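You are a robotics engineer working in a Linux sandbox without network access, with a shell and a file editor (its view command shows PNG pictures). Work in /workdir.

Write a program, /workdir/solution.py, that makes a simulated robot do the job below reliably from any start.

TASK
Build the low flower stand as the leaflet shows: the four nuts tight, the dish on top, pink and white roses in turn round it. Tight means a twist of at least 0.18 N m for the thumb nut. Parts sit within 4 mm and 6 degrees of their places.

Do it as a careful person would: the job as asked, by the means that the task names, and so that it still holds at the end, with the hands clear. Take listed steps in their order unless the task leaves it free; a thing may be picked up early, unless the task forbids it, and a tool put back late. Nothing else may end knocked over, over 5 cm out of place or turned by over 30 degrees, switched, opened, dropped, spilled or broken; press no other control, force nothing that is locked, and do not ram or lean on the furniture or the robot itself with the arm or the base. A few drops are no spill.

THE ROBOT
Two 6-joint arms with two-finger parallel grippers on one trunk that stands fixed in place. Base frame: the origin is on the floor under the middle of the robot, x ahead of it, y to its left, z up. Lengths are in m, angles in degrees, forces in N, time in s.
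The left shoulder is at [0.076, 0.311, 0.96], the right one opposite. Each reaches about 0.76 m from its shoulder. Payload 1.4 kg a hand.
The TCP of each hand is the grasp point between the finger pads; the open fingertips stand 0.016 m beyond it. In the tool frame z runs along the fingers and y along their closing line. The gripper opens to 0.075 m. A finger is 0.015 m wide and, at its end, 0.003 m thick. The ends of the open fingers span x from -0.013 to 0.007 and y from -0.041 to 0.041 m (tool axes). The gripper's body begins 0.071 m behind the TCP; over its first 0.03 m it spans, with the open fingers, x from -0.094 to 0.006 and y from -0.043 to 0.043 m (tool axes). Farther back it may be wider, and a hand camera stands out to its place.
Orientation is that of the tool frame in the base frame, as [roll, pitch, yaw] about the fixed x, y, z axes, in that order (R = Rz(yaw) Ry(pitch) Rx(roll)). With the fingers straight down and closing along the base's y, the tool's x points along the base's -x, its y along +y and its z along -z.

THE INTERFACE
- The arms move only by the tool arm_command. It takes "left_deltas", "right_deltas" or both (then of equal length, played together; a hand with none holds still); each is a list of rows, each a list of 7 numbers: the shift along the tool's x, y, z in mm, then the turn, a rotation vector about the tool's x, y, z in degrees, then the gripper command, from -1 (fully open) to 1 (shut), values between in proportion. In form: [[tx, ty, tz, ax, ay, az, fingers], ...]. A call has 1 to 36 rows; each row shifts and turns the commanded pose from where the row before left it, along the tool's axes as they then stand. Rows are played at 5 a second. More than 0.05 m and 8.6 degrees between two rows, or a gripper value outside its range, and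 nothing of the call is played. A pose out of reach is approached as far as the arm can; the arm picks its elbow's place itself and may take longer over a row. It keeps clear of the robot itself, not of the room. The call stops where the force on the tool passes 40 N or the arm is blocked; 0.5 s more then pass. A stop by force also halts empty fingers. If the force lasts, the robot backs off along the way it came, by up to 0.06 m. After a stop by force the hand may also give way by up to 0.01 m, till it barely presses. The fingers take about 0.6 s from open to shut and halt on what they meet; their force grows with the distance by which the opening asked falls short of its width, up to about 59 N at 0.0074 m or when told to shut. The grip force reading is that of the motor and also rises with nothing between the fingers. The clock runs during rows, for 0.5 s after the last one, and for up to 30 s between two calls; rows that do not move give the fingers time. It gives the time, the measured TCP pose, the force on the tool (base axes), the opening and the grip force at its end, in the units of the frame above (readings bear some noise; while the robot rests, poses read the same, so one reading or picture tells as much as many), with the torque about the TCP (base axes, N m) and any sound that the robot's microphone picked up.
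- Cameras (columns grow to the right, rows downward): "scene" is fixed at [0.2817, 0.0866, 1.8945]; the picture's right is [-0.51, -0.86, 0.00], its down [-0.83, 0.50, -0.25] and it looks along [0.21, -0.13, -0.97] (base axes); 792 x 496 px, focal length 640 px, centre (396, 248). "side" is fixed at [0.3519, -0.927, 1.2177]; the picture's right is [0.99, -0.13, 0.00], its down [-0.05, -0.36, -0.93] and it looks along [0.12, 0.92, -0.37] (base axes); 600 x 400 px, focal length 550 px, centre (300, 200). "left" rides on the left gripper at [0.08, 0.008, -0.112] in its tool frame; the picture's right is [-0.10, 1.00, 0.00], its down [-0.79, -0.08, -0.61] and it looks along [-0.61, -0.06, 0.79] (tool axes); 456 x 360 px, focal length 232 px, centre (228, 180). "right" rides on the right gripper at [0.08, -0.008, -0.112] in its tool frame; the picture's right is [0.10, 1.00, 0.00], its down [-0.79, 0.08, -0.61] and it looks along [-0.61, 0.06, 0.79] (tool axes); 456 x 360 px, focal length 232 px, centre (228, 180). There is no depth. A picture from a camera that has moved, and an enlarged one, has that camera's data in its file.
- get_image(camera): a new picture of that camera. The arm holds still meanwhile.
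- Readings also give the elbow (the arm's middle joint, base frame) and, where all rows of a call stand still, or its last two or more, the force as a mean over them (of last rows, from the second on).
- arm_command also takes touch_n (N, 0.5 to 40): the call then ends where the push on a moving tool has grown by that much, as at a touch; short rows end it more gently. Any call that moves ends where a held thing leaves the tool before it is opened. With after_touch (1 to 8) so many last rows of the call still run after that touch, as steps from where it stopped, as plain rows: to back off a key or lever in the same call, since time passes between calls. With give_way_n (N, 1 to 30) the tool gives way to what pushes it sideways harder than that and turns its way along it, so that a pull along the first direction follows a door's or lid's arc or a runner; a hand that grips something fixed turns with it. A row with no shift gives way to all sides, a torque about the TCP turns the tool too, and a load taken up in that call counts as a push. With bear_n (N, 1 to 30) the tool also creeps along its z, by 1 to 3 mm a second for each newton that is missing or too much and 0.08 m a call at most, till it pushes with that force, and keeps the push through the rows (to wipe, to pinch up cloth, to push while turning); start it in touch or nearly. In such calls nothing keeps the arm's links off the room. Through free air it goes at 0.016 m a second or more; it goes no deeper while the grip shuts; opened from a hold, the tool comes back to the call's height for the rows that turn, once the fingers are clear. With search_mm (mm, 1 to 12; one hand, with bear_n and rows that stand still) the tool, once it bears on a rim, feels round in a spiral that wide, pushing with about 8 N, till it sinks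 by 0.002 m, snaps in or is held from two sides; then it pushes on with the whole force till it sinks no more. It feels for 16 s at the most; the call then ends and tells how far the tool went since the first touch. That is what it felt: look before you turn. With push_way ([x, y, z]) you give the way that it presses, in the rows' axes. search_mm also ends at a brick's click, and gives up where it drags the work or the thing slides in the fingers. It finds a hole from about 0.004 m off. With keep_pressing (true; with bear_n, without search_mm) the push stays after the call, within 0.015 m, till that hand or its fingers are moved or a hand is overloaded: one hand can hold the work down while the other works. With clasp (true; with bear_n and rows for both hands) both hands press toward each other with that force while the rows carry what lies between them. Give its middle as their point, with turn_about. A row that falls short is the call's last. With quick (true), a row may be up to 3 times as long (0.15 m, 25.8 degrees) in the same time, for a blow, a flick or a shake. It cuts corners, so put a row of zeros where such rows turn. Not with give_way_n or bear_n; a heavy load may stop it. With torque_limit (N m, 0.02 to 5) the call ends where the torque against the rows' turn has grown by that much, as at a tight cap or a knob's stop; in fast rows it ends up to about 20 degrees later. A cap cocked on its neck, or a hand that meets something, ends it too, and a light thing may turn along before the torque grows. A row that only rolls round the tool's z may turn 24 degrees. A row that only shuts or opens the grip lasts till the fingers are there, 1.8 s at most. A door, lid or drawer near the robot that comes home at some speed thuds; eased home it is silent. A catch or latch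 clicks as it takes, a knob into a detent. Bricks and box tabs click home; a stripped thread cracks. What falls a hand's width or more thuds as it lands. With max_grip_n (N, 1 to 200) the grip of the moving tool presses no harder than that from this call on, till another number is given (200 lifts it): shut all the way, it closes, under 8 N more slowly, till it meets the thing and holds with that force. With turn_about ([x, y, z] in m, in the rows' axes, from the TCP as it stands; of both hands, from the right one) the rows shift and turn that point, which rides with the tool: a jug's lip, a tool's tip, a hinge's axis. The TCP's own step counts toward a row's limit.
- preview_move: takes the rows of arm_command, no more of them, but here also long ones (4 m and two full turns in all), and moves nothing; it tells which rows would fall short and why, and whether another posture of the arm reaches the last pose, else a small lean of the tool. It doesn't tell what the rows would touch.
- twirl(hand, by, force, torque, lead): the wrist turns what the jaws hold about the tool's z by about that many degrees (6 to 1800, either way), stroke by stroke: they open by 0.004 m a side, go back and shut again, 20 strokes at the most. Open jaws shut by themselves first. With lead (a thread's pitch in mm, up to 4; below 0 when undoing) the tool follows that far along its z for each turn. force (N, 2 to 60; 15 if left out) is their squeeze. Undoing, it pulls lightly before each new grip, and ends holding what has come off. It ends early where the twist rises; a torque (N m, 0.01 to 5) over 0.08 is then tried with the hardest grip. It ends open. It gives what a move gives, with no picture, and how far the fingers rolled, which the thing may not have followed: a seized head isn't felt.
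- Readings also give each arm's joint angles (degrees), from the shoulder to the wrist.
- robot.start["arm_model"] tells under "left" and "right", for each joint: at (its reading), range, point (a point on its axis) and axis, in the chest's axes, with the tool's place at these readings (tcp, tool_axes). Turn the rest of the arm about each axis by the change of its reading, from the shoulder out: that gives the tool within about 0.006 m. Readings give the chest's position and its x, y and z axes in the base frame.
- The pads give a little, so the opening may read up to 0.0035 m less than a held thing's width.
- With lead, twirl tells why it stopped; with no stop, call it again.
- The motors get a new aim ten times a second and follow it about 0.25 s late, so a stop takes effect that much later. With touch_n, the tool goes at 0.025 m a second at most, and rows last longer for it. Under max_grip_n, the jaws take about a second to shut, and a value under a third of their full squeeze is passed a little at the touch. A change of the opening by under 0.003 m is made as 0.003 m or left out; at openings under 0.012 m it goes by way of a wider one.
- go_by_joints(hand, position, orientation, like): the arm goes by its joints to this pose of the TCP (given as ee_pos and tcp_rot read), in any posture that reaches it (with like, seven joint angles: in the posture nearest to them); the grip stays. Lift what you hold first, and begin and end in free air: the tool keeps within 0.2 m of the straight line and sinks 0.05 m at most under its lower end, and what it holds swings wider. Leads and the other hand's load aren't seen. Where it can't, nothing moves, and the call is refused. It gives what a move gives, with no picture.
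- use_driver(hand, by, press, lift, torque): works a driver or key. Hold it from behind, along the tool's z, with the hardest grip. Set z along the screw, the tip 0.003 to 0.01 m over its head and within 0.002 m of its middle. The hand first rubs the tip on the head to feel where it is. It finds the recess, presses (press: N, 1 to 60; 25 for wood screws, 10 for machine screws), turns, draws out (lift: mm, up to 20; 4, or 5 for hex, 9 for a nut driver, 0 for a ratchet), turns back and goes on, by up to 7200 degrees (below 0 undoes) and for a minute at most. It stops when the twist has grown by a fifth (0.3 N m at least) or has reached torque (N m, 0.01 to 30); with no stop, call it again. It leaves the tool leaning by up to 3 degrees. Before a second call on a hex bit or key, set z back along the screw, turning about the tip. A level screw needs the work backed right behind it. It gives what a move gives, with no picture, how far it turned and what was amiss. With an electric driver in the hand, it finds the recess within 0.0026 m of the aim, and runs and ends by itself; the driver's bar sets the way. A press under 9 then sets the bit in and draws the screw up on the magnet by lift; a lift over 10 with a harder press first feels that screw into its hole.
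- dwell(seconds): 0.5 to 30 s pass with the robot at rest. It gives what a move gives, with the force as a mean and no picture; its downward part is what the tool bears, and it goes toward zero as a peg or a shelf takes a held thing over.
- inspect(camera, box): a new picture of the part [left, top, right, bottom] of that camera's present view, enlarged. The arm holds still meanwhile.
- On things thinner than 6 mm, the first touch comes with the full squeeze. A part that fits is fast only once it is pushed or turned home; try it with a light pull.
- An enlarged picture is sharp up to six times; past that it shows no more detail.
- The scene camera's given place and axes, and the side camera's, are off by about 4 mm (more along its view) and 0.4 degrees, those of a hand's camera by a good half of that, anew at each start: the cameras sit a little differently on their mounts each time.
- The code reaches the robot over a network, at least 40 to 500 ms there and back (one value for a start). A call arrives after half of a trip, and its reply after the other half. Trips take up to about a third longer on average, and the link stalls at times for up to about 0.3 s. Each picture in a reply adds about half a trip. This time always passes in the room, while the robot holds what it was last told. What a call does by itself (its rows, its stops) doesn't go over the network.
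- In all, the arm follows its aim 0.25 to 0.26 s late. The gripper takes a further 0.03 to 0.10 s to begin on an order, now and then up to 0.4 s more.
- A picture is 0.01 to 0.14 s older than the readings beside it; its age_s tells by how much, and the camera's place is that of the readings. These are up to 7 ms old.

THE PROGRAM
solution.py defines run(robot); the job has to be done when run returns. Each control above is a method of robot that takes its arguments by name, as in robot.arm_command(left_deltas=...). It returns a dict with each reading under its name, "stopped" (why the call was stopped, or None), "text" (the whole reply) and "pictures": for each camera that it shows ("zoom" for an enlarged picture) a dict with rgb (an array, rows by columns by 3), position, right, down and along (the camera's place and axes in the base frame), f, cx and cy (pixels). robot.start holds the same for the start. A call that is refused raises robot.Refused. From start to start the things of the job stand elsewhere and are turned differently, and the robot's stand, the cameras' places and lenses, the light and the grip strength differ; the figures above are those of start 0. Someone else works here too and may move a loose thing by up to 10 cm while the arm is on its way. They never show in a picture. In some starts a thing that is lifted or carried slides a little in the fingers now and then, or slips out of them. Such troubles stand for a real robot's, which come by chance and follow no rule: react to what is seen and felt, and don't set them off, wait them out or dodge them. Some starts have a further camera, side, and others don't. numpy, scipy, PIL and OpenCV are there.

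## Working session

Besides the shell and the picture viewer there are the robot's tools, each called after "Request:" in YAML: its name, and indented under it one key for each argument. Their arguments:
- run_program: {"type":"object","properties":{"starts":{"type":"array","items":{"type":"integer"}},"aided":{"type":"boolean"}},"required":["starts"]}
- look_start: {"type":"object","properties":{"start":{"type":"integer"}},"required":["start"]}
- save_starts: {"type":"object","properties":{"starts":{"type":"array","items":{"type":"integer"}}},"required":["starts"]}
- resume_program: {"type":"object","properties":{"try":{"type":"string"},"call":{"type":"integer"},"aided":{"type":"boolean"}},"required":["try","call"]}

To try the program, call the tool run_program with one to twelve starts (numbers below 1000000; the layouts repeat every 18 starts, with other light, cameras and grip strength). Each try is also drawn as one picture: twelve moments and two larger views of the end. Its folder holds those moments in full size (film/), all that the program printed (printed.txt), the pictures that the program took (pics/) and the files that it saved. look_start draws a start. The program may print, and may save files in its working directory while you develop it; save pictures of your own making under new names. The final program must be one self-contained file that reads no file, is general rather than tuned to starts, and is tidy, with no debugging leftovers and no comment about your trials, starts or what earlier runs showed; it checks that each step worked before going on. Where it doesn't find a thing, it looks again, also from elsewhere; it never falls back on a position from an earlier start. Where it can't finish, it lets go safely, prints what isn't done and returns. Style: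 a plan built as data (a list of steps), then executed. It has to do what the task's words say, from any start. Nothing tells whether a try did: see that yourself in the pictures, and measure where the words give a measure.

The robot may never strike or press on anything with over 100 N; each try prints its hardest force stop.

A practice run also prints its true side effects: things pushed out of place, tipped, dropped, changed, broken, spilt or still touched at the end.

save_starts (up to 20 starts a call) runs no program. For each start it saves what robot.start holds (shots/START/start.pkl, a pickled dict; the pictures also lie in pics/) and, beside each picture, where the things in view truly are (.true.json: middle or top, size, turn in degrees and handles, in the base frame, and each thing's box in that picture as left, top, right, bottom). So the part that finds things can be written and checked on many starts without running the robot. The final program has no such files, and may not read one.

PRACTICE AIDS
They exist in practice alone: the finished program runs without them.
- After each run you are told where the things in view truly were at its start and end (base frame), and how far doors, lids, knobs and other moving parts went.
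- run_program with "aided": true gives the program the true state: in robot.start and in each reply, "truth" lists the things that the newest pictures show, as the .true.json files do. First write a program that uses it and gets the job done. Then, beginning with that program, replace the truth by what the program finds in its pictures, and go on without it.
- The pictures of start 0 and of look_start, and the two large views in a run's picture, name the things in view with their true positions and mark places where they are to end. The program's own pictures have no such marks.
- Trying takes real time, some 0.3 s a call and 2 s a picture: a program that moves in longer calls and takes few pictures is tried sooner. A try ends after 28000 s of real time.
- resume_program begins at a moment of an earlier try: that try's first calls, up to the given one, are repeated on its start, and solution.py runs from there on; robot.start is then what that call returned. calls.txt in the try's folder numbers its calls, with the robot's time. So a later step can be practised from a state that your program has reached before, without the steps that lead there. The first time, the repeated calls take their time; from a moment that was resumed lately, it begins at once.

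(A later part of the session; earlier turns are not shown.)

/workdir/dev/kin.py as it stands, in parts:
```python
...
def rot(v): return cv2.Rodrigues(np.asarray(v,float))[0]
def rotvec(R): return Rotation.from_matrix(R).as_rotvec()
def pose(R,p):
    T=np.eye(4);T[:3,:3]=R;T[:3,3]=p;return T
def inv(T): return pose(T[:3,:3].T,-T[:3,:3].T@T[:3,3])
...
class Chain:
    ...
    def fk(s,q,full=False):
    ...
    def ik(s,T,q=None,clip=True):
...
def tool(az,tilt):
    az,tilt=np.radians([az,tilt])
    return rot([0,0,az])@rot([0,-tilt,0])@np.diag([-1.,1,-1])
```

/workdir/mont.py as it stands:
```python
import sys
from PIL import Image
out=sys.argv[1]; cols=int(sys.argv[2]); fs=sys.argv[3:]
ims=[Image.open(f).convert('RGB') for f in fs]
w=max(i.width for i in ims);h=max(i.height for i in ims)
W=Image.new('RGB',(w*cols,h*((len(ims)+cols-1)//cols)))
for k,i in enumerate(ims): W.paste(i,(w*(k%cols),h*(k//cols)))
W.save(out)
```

```bash
cd /workdir/dev; cat > x0.py <<'E'
import pickle, time
class Arm:
    def __init__(s,robot,side):
        s.r=robot;s.side=side;s.ch=Chain(robot.start,side);s.read(robot.start);s.cmd=s.T.copy();s.grip=-1;s.log=[]
    def read(s,r):
        s.rep=r
        s.T=pose(Rotation.from_euler('xyz',r[s.side+'_tcp_rot'],degrees=True).as_matrix(),r[s.side+'_ee_pos'])
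        s.q=np.radians(np.array(r[s.side+'_joint angles'])[J]); s.F=np.array(r[s.side+'_contact_force']); s.M=np.array(r[s.side+'_ft_torque'])
        s.open=r[s.side+'_opening']
    def play(s,Ts,**kw):
        rows=[];C=s.cmd
        for T in Ts:
            D=inv(C)@T; rows.append([*(D[:3,3]*1000),*np.degrees(rotvec(D[:3,:3])),s.grip]);C=T
        rows=[[float(v) for v in r] for r in rows]
        for i in range(0,len(rows),36):
            r=s.r.arm_command(**{s.side+'_deltas':rows[i:i+36]},**kw); s.read(r)
            extra={k:v for k,v in r.items() if not k.startswith(('left_','right_','chest','clock','text','pictures','stopped')) and 'allow a turn' not in k}
            if r['stopped'] or extra: print('  !!',r['stopped'],extra)
            if r['stopped']: s.cmd=s.T.copy(); return r
        s.cmd=C; return r
    def line(s,T,step=0.025,astep=5,**kw):
        D=rotvec(T[:3,:3]@s.cmd[:3,:3].T);d=T[:3,3]-s.cmd[:3,3]
        n=int(max(1,np.ceil(np.linalg.norm(d)/step),np.ceil(np.degrees(np.linalg.norm(D))/astep)))
        return s.play([pose(rot(D*k/n)@s.cmd[:3,:3],s.cmd[:3,3]+d*k/n) for k in range(1,n+1)],**kw)
    def joint(s,T):
        q0,_=s.ch.ik(s.cmd,s.q);q1,e=s.ch.ik(T,q0)
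        if e>1e-4: print('unreachable',e,np.degrees(q1)); return
        n=2
        while True:
            Ts=[s.ch.fk(q0+(q1-q0)*k/n) for k in range(n+1)]
            if all(np.linalg.norm((inv(a)@b)[:3,3])<0.035 and np.linalg.norm(rotvec((inv(a)@b)[:3,:3]))<0.12 for a,b in zip(Ts,Ts[1:])): break
            n+=1
        return s.play(Ts[1:])
    def err(s):
        qc,_=s.ch.ik(s.cmd,s.q); qm,_=s.ch.ik(s.T,s.q)
        return 'dp %s dq %s F %s M %s t %.1f'%(np.round((s.T[:3,3]-s.cmd[:3,3])*1000,1),np.round(np.degrees(qm-qc),2),s.F,s.M,s.rep['clock'])
PICS=[]
def snap(robot,cam,box=None,name='',arms=()):
    r=robot.inspect(camera=cam,box=[int(b) for b in box]) if box is not None else robot.get_image(camera=cam)
    p=dict(r['pictures']['zoom' if box is not None else cam]); p['cam']=cam;p['name']=name
    p['arms']={a.side:dict(T=a.T,q=a.q,cmd=a.cmd,open=a.open) for a in arms}
    PICS.append(p); pickle.dump(PICS,open('pics.pkl','wb'))
    if name: cv2.imwrite(name+'.png',p['rgb'][:,:,::-1])
    return p
def proj(p,X):
    d=np.asarray(X)-p['position'];z=d@p['along']
    return np.stack([p['cx']+p['f']*(d@p['right'])/z,p['cy']+p['f']*(d@p['down'])/z],-1)
def zoom_at(robot,p,X,size,name='',arms=()):
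    u=proj(p,X);h=size/2*p['f']/((np.asarray(X)-p['position'])@p['along']);H,W=p['rgb'].shape[:2]
    w=h*W/H
    u=np.clip(u,[w,h],[W-w,H-h])
    return snap(robot,p['cam'],[u[0]-w,u[1]-h,u[0]+w,u[1]+h],name,arms)
E
cat > e2.py <<'E'
def run(robot):
    np.set_printoptions(suppress=True,linewidth=200)
    R=Arm(robot,'right');L=Arm(robot,'left')
    T=pose(tool(0,90),(0.55,-0.35,1.05))
    R.joint(T);print(R.err())
    side=dict(robot.start['pictures']['side'],cam='side');scene=dict(robot.start['pictures']['scene'],cam='scene')
    zoom_at(robot,side,(0.45,-0.35,1.05),0.28,'g1',[R]); zoom_at(robot,side,(0.52,-0.35,1.05),0.08,'g2',[R])
    T=pose(tool(0,90)@rot([0,0,np.pi/2]),(0.55,-0.30,1.05))
    R.joint(T);print(R.err())
    zoom_at(robot,side,(0.45,-0.30,1.05),0.28,'g3',[R])
    R.grip=1;R.play([R.cmd]*4);print(R.err())
    zoom_at(robot,side,(0.45,-0.30,1.05),0.28,'g4',[R]);snap(robot,'right',None,'g5',[R])
    R.grip=-1
    T=pose(tool(20,55),(0.55,-0.1,1.0))
    R.joint(T);print(R.err());snap(robot,'right',None,'g6',[R])
    for ax in range(3):
      for d in [1]*6+[-1]*8+[1]*2:
        T=R.cmd.copy();T[ax,3]+=0.002*d;R.line(T);print(ax,d,R.err())
    robot.dwell(seconds=3);R.play([R.cmd]);print(R.err())
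E
cat > ../mk.sh <<'E'
#!/bin/bash
cd /workdir/dev; cat "$@" > ../solution.py
E
chmod +x ../mk.sh; ../mk.sh kin.py x0.py e2.py
```

```text
(no output)
```

Request:
run_program:
  starts: [0]

```text
start 0: the program ran to its end; ended at 66 s after 60 calls; force stops 0; side effects: none; picture: runs/005_start0/film.png
truly, at the start (base frame, m): gilt post middle [0.706, 0.147, 0.84], turned -105.0 degrees; gilt post middle [0.654, 0.161, 0.84], turned -105.0 degrees; gilt post middle [0.601, 0.175, 0.84], turned -105.0 degrees; gilt post middle [0.549, 0.188, 0.84], turned -105.0 degrees; gilt top plate middle [0.651, 0.359, 0.751], turned -97.0 degrees; flower dish middle [0.657, -0.215, 0.792], turned -105.0 degrees; pink silk rose middle [0.425, -0.165, 0.776], turned -79.0 degrees; white silk rose middle [0.367, -0.176, 0.776], turned -79.0 degrees; pink silk rose middle [0.437, -0.223, 0.776], turned -79.0 degrees; white silk rose middle [0.378, -0.235, 0.776], turned -79.0 degrees; pink silk rose middle [0.449, -0.282, 0.776], turned -79.0 degrees; white silk rose middle [0.39, -0.294, 0.776], turned -79.0 degrees; pink silk rose middle [0.461, -0.341, 0.776], turned -79.0 degrees; white silk rose middle [0.402, -0.353, 0.776], turned -79.0 degrees; thumb nut middle [0.398, 0.273, 0.751], turned -77.0 degrees; thumb nut middle [0.508, 0.386, 0.751], turned -116.0 degrees
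truly, at the end (base frame, m): gilt post middle [0.706, 0.147, 0.84], turned -105.0 degrees; gilt post middle [0.654, 0.161, 0.84], turned -105.0 degrees; gilt post middle [0.601, 0.175, 0.84], turned -105.0 degrees; gilt post middle [0.549, 0.188, 0.84], turned -105.0 degrees; gilt top plate middle [0.651, 0.359, 0.751], turned -97.0 degrees; flower dish middle [0.657, -0.215, 0.792], turned -105.0 degrees; pink silk rose middle [0.425, -0.165, 0.776], turned -79.0 degrees; white silk rose middle [0.367, -0.176, 0.776], turned -79.0 degrees; pink silk rose middle [0.437, -0.223, 0.776], turned -79.0 degrees; white silk rose middle [0.378, -0.235, 0.776], turned -79.0 degrees; pink silk rose middle [0.449, -0.282, 0.776], turned -79.0 degrees; white silk rose middle [0.39, -0.294, 0.776], turned -79.0 degrees; pink silk rose middle [0.461, -0.341, 0.776], turned -79.0 degrees; white silk rose middle [0.402, -0.353, 0.776], turned -79.0 degrees; thumb nut middle [0.398, 0.273, 0.751], turned -77.0 degrees; thumb nut middle [0.508, 0.386, 0.751], turned -116.0 degrees
9 -0.2] M [0.01 0.02 0.  ] t 41.5
1 -1 dp [-0.1  2.8 -1.3] dq [ 0.33  0.43 -0.49  0.37  0.27  0.49] F [0.5 0.7 0.8] M [-0.01 -0.01 -0.01] t 42.5
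1 -1 dp [-0.1  2.2 -3.6] dq [ 0.27  0.62 -0.43  0.41  0.29  0.53] F [ 0.1  0.9 -0.4] M [ 0.01  0.02 -0.02] t 43.4
1 -1 dp [ 0.   2.6 -3.9] dq [ 0.32  0.68 -0.44  0.37  0.33  0.55] F [2.3 0.7 1.4] M [-0.03  0.04 -0.01] t 44.4
1 1 dp [-0.1  0.8 -4. ] dq [ 0.1   0.52 -0.19  0.28  0.15  0.43] F [0.6 0.  0.4] M [ 0.    0.   -0.03] t 45.3
1 1 dp [-0.3 -0.1 -4. ] dq [-0.03  0.4  -0.03  0.23 -0.04  0.3 ] F [1.7 0.1 0.3] M [ 0.02  0.02 -0.01] t 46.3
2 1 dp [-0.5  0.3 -5.8] dq [ 0.03  0.45  0.32 -0.16  0.01  0.33] F [ 0.3 -0.6 -1.4] M [ 0.04 -0.01  0.02] t 47.3
2 1 dp [-0.6  0.6 -7.8] dq [ 0.07  0.51  0.69 -0.6   0.05  0.36] F [-0.7  0.6 -0.9] M [ 0.    0.   -0.01] t 48.2
2 1 dp [-1.   0.2 -9.9] dq [ 0.04  0.56  0.96 -0.72  0.01  0.35] F [ 0.2 -0.9 -1.1] M [ 0.01 -0.05  0.02] t 49.2
2 1 dp [-0.1  0.2 -9.4] dq [-0.01  0.6   0.93 -0.93 -0.02  0.31] F [-1.3 -0.1 -0.8] M [ 0.01 -0.05  0.01] t 50.1
2 1 dp [-0.1  0.3 -9.9] dq [ 0.    0.67  0.88 -0.85 -0.01  0.32] F [ 0.2  0.5 -1.1] M [-0.01 -0.04  0.02] t 51.0
2 1 dp [ -1.1  -0.4 -10.9] dq [-0.03  0.54  1.15 -0.79 -0.05  0.31] F [ 1.4  0.4 -1.2] M [ 0.02  0.   -0.01] t 52.0
2 -1 dp [-1.2  0.3 -9. ] dq [ 0.07  0.55  0.71 -0.35  0.06  0.31] F [ 0.7  0.  -0.9] M [0.02 0.02 0.01] t 53.0
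2 -1 dp [-1.1  0.  -6.8] dq [-0.01  0.48  0.29  0.12 -0.11  0.26] F [ 0.7  0.  -0.2] M [-0.02  0.02  0.  ] t 53.9
2 -1 dp [-1.1  0.1 -4.8] dq [ 0.    0.44 -0.11  0.57 -0.1   0.27] F [ 0.8 -1.1  1. ] M [ 0.01  0.01 -0.01] t 54.9
2 -1 dp [-0.2  0.5 -2.4] dq [ 0.01  0.42 -0.42  0.6  -0.08  0.26] F [1.9 0.9 0.8] M [0.   0.05 0.01] t 55.8
2 -1 dp [-1.2  0.8 -2.5] dq [ 0.1   0.24 -0.17  0.52 -0.01  0.32] F [2.  0.1 1.3] M [-0.02  0.07 -0.03] t 56.8
2 -1 dp [-0.1 -0.1 -1.8] dq [-0.04  0.31 -0.35  0.54 -0.04  0.29] F [ 1.7  0.2 -0.3] M [-0.02  0.04  0.  ] t 57.8
2 -1 dp [-0.4 -0.4 -0.4] dq [-0.06  0.12 -0.35  0.62 -0.05  0.27] F [ 1.7  0.1 -0.1] M [0.02 0.04 0.  ] t 58.7
2 -1 dp [-0.2  0.4  0.8] dq [ 0.03  0.08 -0.43  0.55  0.03  0.31] F [1.6 0.3 1.3] M [-0.02  0.01  0.  ] t 59.6
2 1 dp [-0.3  0.8 -1.3] dq [ 0.06  0.22 -0.2   0.28 -0.03  0.28] F [-0.8 -0.6  0.3] M [ 0.01 -0.01  0.  ] t 60.6
2 1 dp [-0.1  0.2 -3.2] dq [-0.    0.27  0.17 -0.14 -0.    0.3 ] F [-0.4 -0.7 -0.2] M [ 0.01  0.01 -0.05] t 61.6
dp [-0.1  0.3 -3.1] dq [ 0.01  0.21  0.28 -0.3   0.01  0.3 ] F [ 0.1  0.5 -0.5] M [ 0.01  0.   -0.02] t 66.3
```

```bash
cd /workdir/runs/005_start0; head -28 printed.txt; python3 ../../mont.py /tmp/m1.png 3 g1.png g2.png g3.png g4.png g5.png g6.png
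```

```text
dp [ 0.9 -1.8 -5.5] dq [ 0.03  0.51 -0.25  0.79  0.54 -0.52] F [ 2.1 -0.3 -0.4] M [-0.04  0.03  0.01] t 3.5
dp [-0.2 -0.9  5.1] dq [-0.16 -0.73 -0.38  0.81 -0.16 -0.46] F [-0.6  0.7 -0.2] M [-0.05  0.   -0.01] t 7.8
dp [-0.1 -0.5  4.6] dq [-0.09 -0.63 -0.33  0.66 -0.09 -0.36] F [0.2 0.5 1.1] M [0.03 0.01 0.01] t 10.2
dp [-1.4 -0.6 -0.3] dq [-0.15 -0.57  1.12 -0.97 -0.28  0.75] F [-1.9 -0.4 -0.2] M [ 0.02 -0.01  0.  ] t 15.2
0 1 dp [-1.6 -0.1  0.5] dq [-0.06 -0.59  0.97 -0.8  -0.19  0.74] F [-1.4 -1.  -0.9] M [ 0.01 -0.01  0.04] t 16.6
0 1 dp [-1.8  0.4  1.6] dq [ 0.02 -0.62  0.77 -0.55 -0.1   0.74] F [-2.  -0.8 -0.3] M [ 0.01 -0.01 -0.01] t 17.5
0 1 dp [-2.  -0.2  0.8] dq [-0.03 -0.63  0.9  -0.57 -0.13  0.65] F [-2.5 -0.8 -0.7] M [ 0.01  0.01 -0.04] t 18.5
0 1 dp [-2.   0.6  2.1] dq [ 0.07 -0.66  0.71 -0.46 -0.05  0.71] F [-2.  -1.2 -1. ] M [ 0.08  0.   -0.03] t 19.5
0 1 dp [-2.5  0.6  1.6] dq [ 0.15 -0.75  0.95 -0.6   0.13  0.69] F [-1.9 -1.  -0.7] M [0.02 0.   0.  ] t 20.4
0 1 dp [-2.3  1.2  1.7] dq [ 0.21 -0.66  0.81 -0.55  0.19  0.73] F [-1.9 -0.8 -0.3] M [ 0.01 -0.01 -0.06] t 21.4
0 -1 dp [-0.4  1.5  1.8] dq [ 0.12 -0.25  0.21 -0.37  0.03  0.62] F [-0.7 -0.1 -1.6] M [ 0.   -0.04  0.04] t 22.3
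0 -1 dp [1.2 1.7 1.9] dq [ 0.07  0.09 -0.28 -0.21 -0.01  0.59] F [3.2 0.5 0.8] M [ 0.01 -0.02  0.01] t 23.3
0 -1 dp [ 2.1  2.1 -0.3] dq [ 0.08  0.55 -0.62 -0.04  0.    0.56] F [1.7 0.5 0.6] M [-0.02  0.   -0.01] t 24.2
0 -1 dp [ 2.3  1.9 -3.1] dq [ 0.01  0.89 -0.71  0.11 -0.15  0.48] F [2.6 0.9 0.7] M [0.04 0.02 0.01] t 25.1
0 -1 dp [ 2.5  1.3 -4.5] dq [-0.08  1.03 -0.72  0.18 -0.23  0.44] F [ 1.1 -0.5  0.1] M [ 0.02  0.   -0.06] t 26.1
0 -1 dp [ 1.5  0.4 -4. ] dq [-0.13  0.8  -0.57  0.37 -0.25  0.35] F [2.4 0.5 0.6] M [-0.01  0.03  0.  ] t 27.1
0 -1 dp [ 2.1  0.4 -3.7] dq [-0.13  0.91 -0.79  0.48 -0.15  0.36] F [ 1.2  1.2 -0.3] M [0.03 0.   0.  ] t 28.0
0 -1 dp [ 1.6  0.2 -3.8] dq [-0.14  0.85 -0.75  0.59 -0.23  0.24] F [ 1.9  0.7 -0.2] M [ 0.    0.02 -0.02] t 28.9
0 1 dp [-0.3 -0.1 -4. ] dq [-0.08  0.45 -0.17  0.41 -0.18  0.28] F [ 0.2  0.8 -0.1] M [-0.02  0.01 -0.02] t 29.9
0 1 dp [-2.2 -0.1 -4. ] dq [0.05 0.07 0.34 0.28 0.01 0.41] F [-0.1  0.3 -0.3] M [ 0.    0.02 -0.03] t 30.9
1 1 dp [-2.3 -1.6 -3.9] dq [-0.16 -0.08  0.53  0.24 -0.24  0.23] F [-0.5 -0.7  0.1] M [-0.01 -0.01  0.03] t 31.8
1 1 dp [-3.3 -1.4 -3.9] dq [-0.08 -0.27  0.78  0.18 -0.22  0.1 ] F [ 0.1 -0.6 -0.8] M [-0.04  0.01  0.02] t 32.8
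1 1 dp [-3.6 -1.6 -3.1] dq [-0.1  -0.43  0.89  0.13 -0.3  -0.03] F [-1.9 -1.9 -1.3] M [0.03 0.02 0.  ] t 33.8
1 1 dp [-3.  -2.  -1.4] dq [-0.2  -0.58  0.9  -0.04 -0.45 -0.16] F [-2.2 -0.7 -0.5] M [-0.05  0.05  0.05] t 34.8
1 1 dp [-3.2 -2.  -0.6] dq [-0.15 -0.7   0.95 -0.07 -0.38 -0.25] F [-1.8 -1.2 -0.6] M [0.   0.   0.02] t 35.7
1 1 dp [-3.  -1.6 -0.6] dq [-0.11 -0.62  0.86 -0.05 -0.35 -0.23] F [-3.4 -1.5  0.2] M [ 0.02 -0.03  0.08] t 36.7
1 -1 dp [-2.3 -0.3 -0.3] dq [ 0.04 -0.43  0.59 -0.06 -0.14 -0.09] F [ 0.3 -0.9  0.1] M [ 0.   -0.01 -0.02] t 37.7
1 -1 dp [-1.5  0.9 -0.1] dq [ 0.17 -0.16  0.18  0.09  0.05  0.04] F [-0.2 -0.1 -0.2] M [0.   0.01 0.03] t 38.7
```

View /tmp/m1.png

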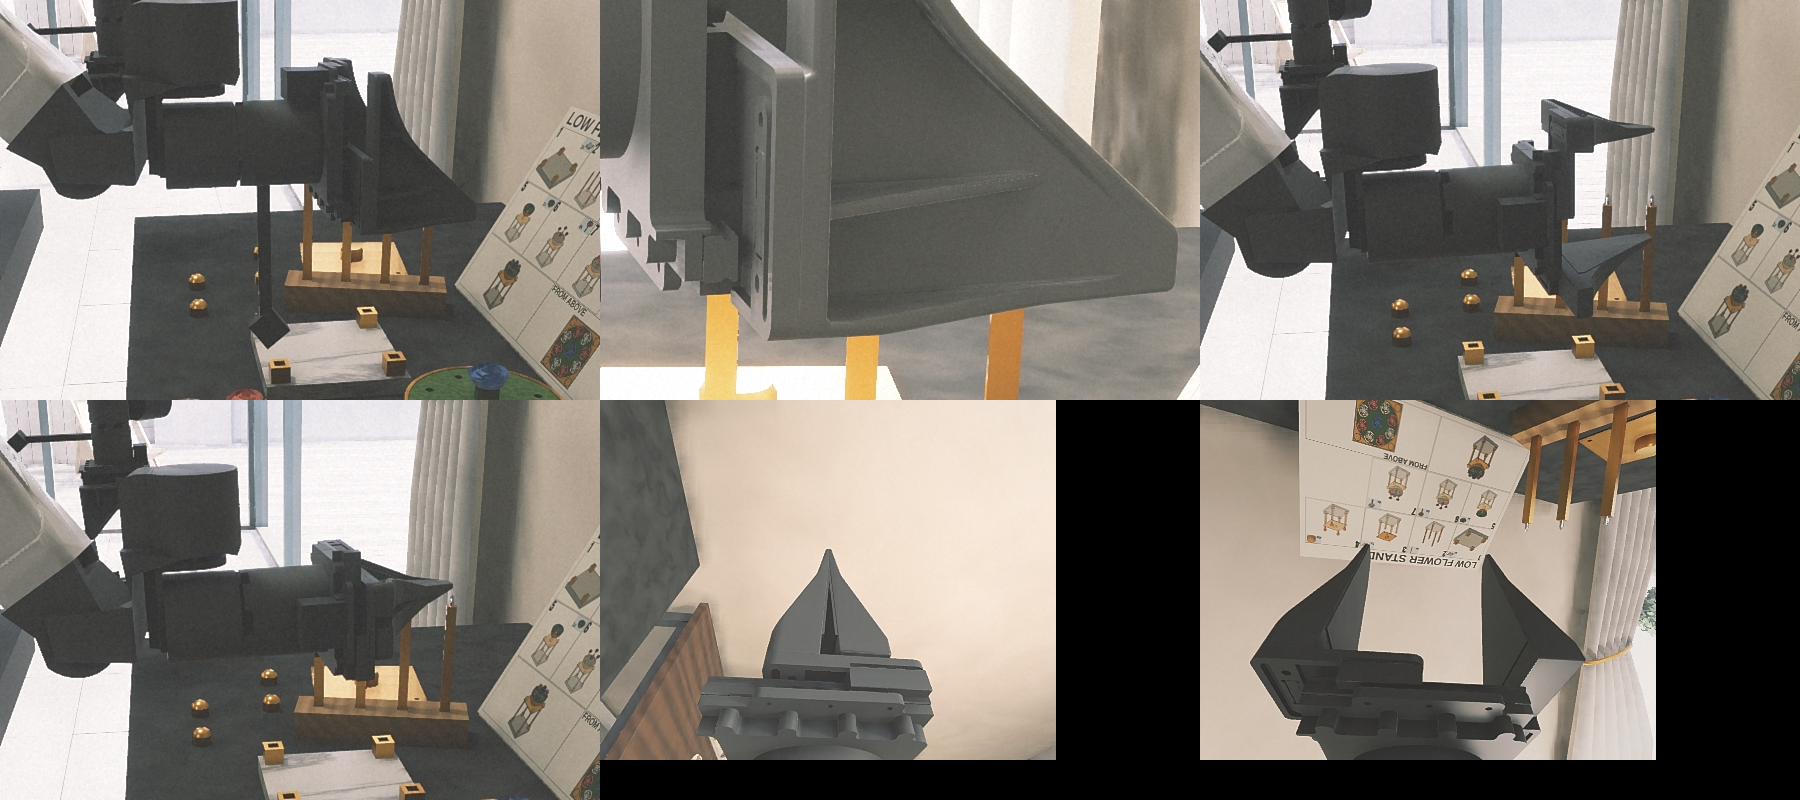

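```bash
cd /workdir
cd dev; cat > e3.py <<'E'
def run(robot):
    np.set_printoptions(suppress=True,linewidth=200)
    R=Arm(robot,'right');L=Arm(robot,'left')
    scene=dict(robot.start['pictures']['scene'],cam='scene');side=dict(robot.start['pictures']['side'],cam='side')
    for n,X,s in [('base',(0.53,0,0.76),0.24),('posts',(0.63,0.17,0.85),0.3),('plate',(0.651,0.359,0.745),0.24),('dish',(0.657,-0.215,0.8),0.2),('roses',(0.41,-0.26,0.78),0.26)]:
        zoom_at(robot,scene,X,s,'sc_'+n); zoom_at(robot,side,X,s*0.8,'sd_'+n)
    rng=np.random.default_rng(1)
    for A,sg in((L,1),(R,-1)):
        k=0
        while k<26:
            tilt=rng.uniform(5,62);az=-sg*rng.uniform(-20,75)
            pitch=np.radians(tilt+37.7-rng.uniform(5,24)); a=np.radians(az+rng.uniform(-18,18)); d=rng.uniform(0.25,0.42)
            cam=np.array([0.53,0,0.77])-d*np.array([np.sin(pitch)*np.cos(a),np.sin(pitch)*np.sin(a),-np.cos(pitch)])
            Rm=tool(az,tilt);p=cam-Rm@np.array([0.08,0,-0.112])
            T=pose(Rm,p);q,e=A.ch.ik(T,A.q)
            if e>1e-5 or p[2]<0.86 or cam[2]<0.85 or (p[0]>0.47 and p[1]>0.02) or (cam[0]>0.47 and cam[1]>0.05) or p[0]<0.25 or p[0]>0.52 or q[2]<0.5 or np.any(q<A.ch.lim[:,0]+.05) or np.any(q>A.ch.lim[:,1]-.05): continue
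            A.joint(T);A.play([A.cmd]);print(A.side,k,round(az),round(tilt),p.round(3),A.err())
            snap(robot,A.side,None,f'{A.side}{k}',[A]);k+=1
        A.joint(pose(tool(0,0),(0.26,sg*0.47,0.97)))
E
../mk.sh kin.py x0.py e3.py
```

```text
(no output)
```

Request:
run_program:
  starts: [0]

```text
start 0: the program ran to its end; ended at 193 s after 168 calls; force stops 0; side effects: none; picture: runs/006_start0/film.png
truly, at the start (base frame, m): gilt post middle [0.706, 0.147, 0.84], turned -105.0 degrees; gilt post middle [0.654, 0.161, 0.84], turned -105.0 degrees; gilt post middle [0.601, 0.175, 0.84], turned -105.0 degrees; gilt post middle [0.549, 0.188, 0.84], turned -105.0 degrees; gilt top plate middle [0.651, 0.359, 0.751], turned -97.0 degrees; flower dish middle [0.657, -0.215, 0.792], turned -105.0 degrees; pink silk rose middle [0.425, -0.165, 0.776], turned -79.0 degrees; white silk rose middle [0.367, -0.176, 0.776], turned -79.0 degrees; pink silk rose middle [0.437, -0.223, 0.776], turned -79.0 degrees; white silk rose middle [0.378, -0.235, 0.776], turned -79.0 degrees; pink silk rose middle [0.449, -0.282, 0.776], turned -79.0 degrees; white silk rose middle [0.39, -0.294, 0.776], turned -79.0 degrees; pink silk rose middle [0.461, -0.341, 0.776], turned -79.0 degrees; white silk rose middle [0.402, -0.353, 0.776], turned -79.0 degrees; thumb nut middle [0.398, 0.273, 0.751], turned -77.0 degrees; thumb nut middle [0.508, 0.386, 0.751], turned -116.0 degrees
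truly, at the end (base frame, m): gilt post middle [0.706, 0.147, 0.84], turned -105.0 degrees; gilt post middle [0.654, 0.161, 0.84], turned -105.0 degrees; gilt post middle [0.601, 0.175, 0.84], turned -105.0 degrees; gilt post middle [0.549, 0.188, 0.84], turned -105.0 degrees; gilt top plate middle [0.651, 0.359, 0.751], turned -97.0 degrees; flower dish middle [0.657, -0.215, 0.792], turned -105.0 degrees; pink silk rose middle [0.425, -0.165, 0.776], turned -79.0 degrees; white silk rose middle [0.367, -0.176, 0.776], turned -79.0 degrees; pink silk rose middle [0.437, -0.223, 0.776], turned -79.0 degrees; white silk rose middle [0.378, -0.235, 0.776], turned -79.0 degrees; pink silk rose middle [0.449, -0.282, 0.776], turned -79.0 degrees; white silk rose middle [0.39, -0.294, 0.776], turned -79.0 degrees; pink silk rose middle [0.461, -0.341, 0.776], turned -79.0 degrees; white silk rose middle [0.402, -0.353, 0.776], turned -79.0 degrees; thumb nut middle [0.398, 0.273, 0.751], turned -77.0 degrees; thumb nut middle [0.508, 0.386, 0.751], turned -116.0 degrees
-0.04  0.02  0.01] t 133.6
right 9 40 15 [ 0.411 -0.05   0.923] dp [-0.7  1.4 -3.7] dq [ 0.3   0.68 -0.25  0.09  0.38  0.53] F [0.2 1.5 0.5] M [-0.03  0.04 -0.02] t 136.1
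right 10 26 35 [ 0.337 -0.028  0.931] dp [-0.1  0.2 -1.3] dq [-0.22  0.6  -0.68  0.78 -0.71 -0.52] F [1.4 1.  0.8] M [-0.02  0.01  0.01] t 139.0
right 11 67 21 [ 0.478 -0.062  0.896] dp [-1.   0.5  3.3] dq [ 0.27 -0.88  0.79 -0.53  0.55  0.39] F [-2.7 -1.  -1.6] M [-0.01 -0.02 -0.01] t 142.8
right 12 16 33 [ 0.455 -0.021  0.871] dp [-0.9 -1.7 -6.2] dq [-0.2   0.67  0.12 -0.03 -0.47 -0.66] F [1.5 1.2 0.1] M [0.02 0.03 0.03] t 146.7
right 13 -15 52 [ 0.282 -0.01   0.908] dp [-0.7  4.  -5. ] dq [ 0.06  0.79 -0.12 -1.03 -0.73 -0.55] F [ 0.7  1.6 -0.1] M [0.01 0.02 0.02] t 150.2
right 14 -5 43 [0.337 0.029 0.881] dp [-2.9 -4.1 -0.2] dq [ 0.24 -0.6   0.94  0.25  0.58  0.59] F [-0.9 -1.5  0.5] M [ 0.   -0.01 -0.03] t 152.9
right 15 44 27 [ 0.398 -0.092  0.9  ] dp [ 1.1  1.5 -1. ] dq [ 0.24  0.31 -0.12 -0.37  0.5   0.67] F [1.9 0.6 0.1] M [-0.01  0.   -0.03] t 156.8
right 16 -8 29 [ 0.383 -0.011  0.995] dp [-1.3 -0.6  1.3] dq [-0.07 -0.73  0.8  -0.49 -0.42 -0.29] F [-2.1 -1.5 -0.4] M [ 0.04 -0.04  0.04] t 160.7
right 17 17 32 [0.44  0.008 0.878] dp [-1.1 -0.3  7.3] dq [ 0.12 -1.22  0.46  0.09  0.27  0.34] F [0.2 0.2 1.5] M [-0.01 -0.02 -0.03] t 163.8
right 18 41 32 [ 0.485 -0.146  0.889] dp [-1.9  1.1 -4.5] dq [ 0.34  0.43  0.22 -0.14  0.58  0.82] F [1.4 1.7 0.2] M [-0.01  0.   -0.02] t 167.0
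right 19 57 22 [ 0.452 -0.064  0.904] dp [-3.6  0.9  3.7] dq [ 0.19 -1.36  1.42 -0.75 -0.22  0.59] F [-2.8 -0.5 -0.7] M [ 0.03  0.   -0.03] t 169.8
right 20 11 17 [ 0.441 -0.004  0.925] dp [-0.9 -1.1  2.4] dq [-0.13 -0.99  1.22 -0.71 -0.42 -0.67] F [-2.4 -2.7 -1. ] M [ 0.03 -0.01  0.01] t 173.3
right 21 5 34 [ 0.421 -0.014  0.863] dp [-0.1 -1.8 -4.5] dq [-0.31  0.64 -0.21  0.26 -0.58 -0.71] F [1.6 0.7 0.5] M [-0.03 -0.03  0.02] t 176.1
right 22 20 21 [ 0.421 -0.09   0.95 ] dp [-0.6 -2.4 -8.6] dq [-0.1   0.51  1.11 -0.8   0.37  0.09] F [-0.9 -0.1 -0.7] M [ 0.02 -0.03 -0.06] t 179.0
right 23 33 13 [ 0.417 -0.015  0.984] dp [-0.8 -5.3  2.6] dq [-0.38 -1.91  2.78 -1.11  0.33  0.43] F [-3.3 -2.5 -1.8] M [ 0.   -0.01 -0.02] t 181.8
right 24 20 37 [ 0.463 -0.078  0.905] dp [-1.2  2.  -4.6] dq [ 0.21  0.89 -0.54  0.54 -0.32 -0.31] F [0.9 1.1 0.3] M [0.03 0.02 0.05] t 184.7
right 25 33 26 [0.456 0.019 0.914] dp [-1.  -1.6  2.6] dq [ 0.06 -1.17  1.52 -0.92  0.46  0.38] F [-1.6 -2.2 -1. ] M [ 0.   -0.04  0.  ] t 187.5
```

```bash
cd /workdir/runs/006_start0; python3 ../../mont.py /tmp/m1.png 4 left{0,1,2,3,4,5}.png right{0,1,2,3,4,5}.png
```

```text
(no output)
```

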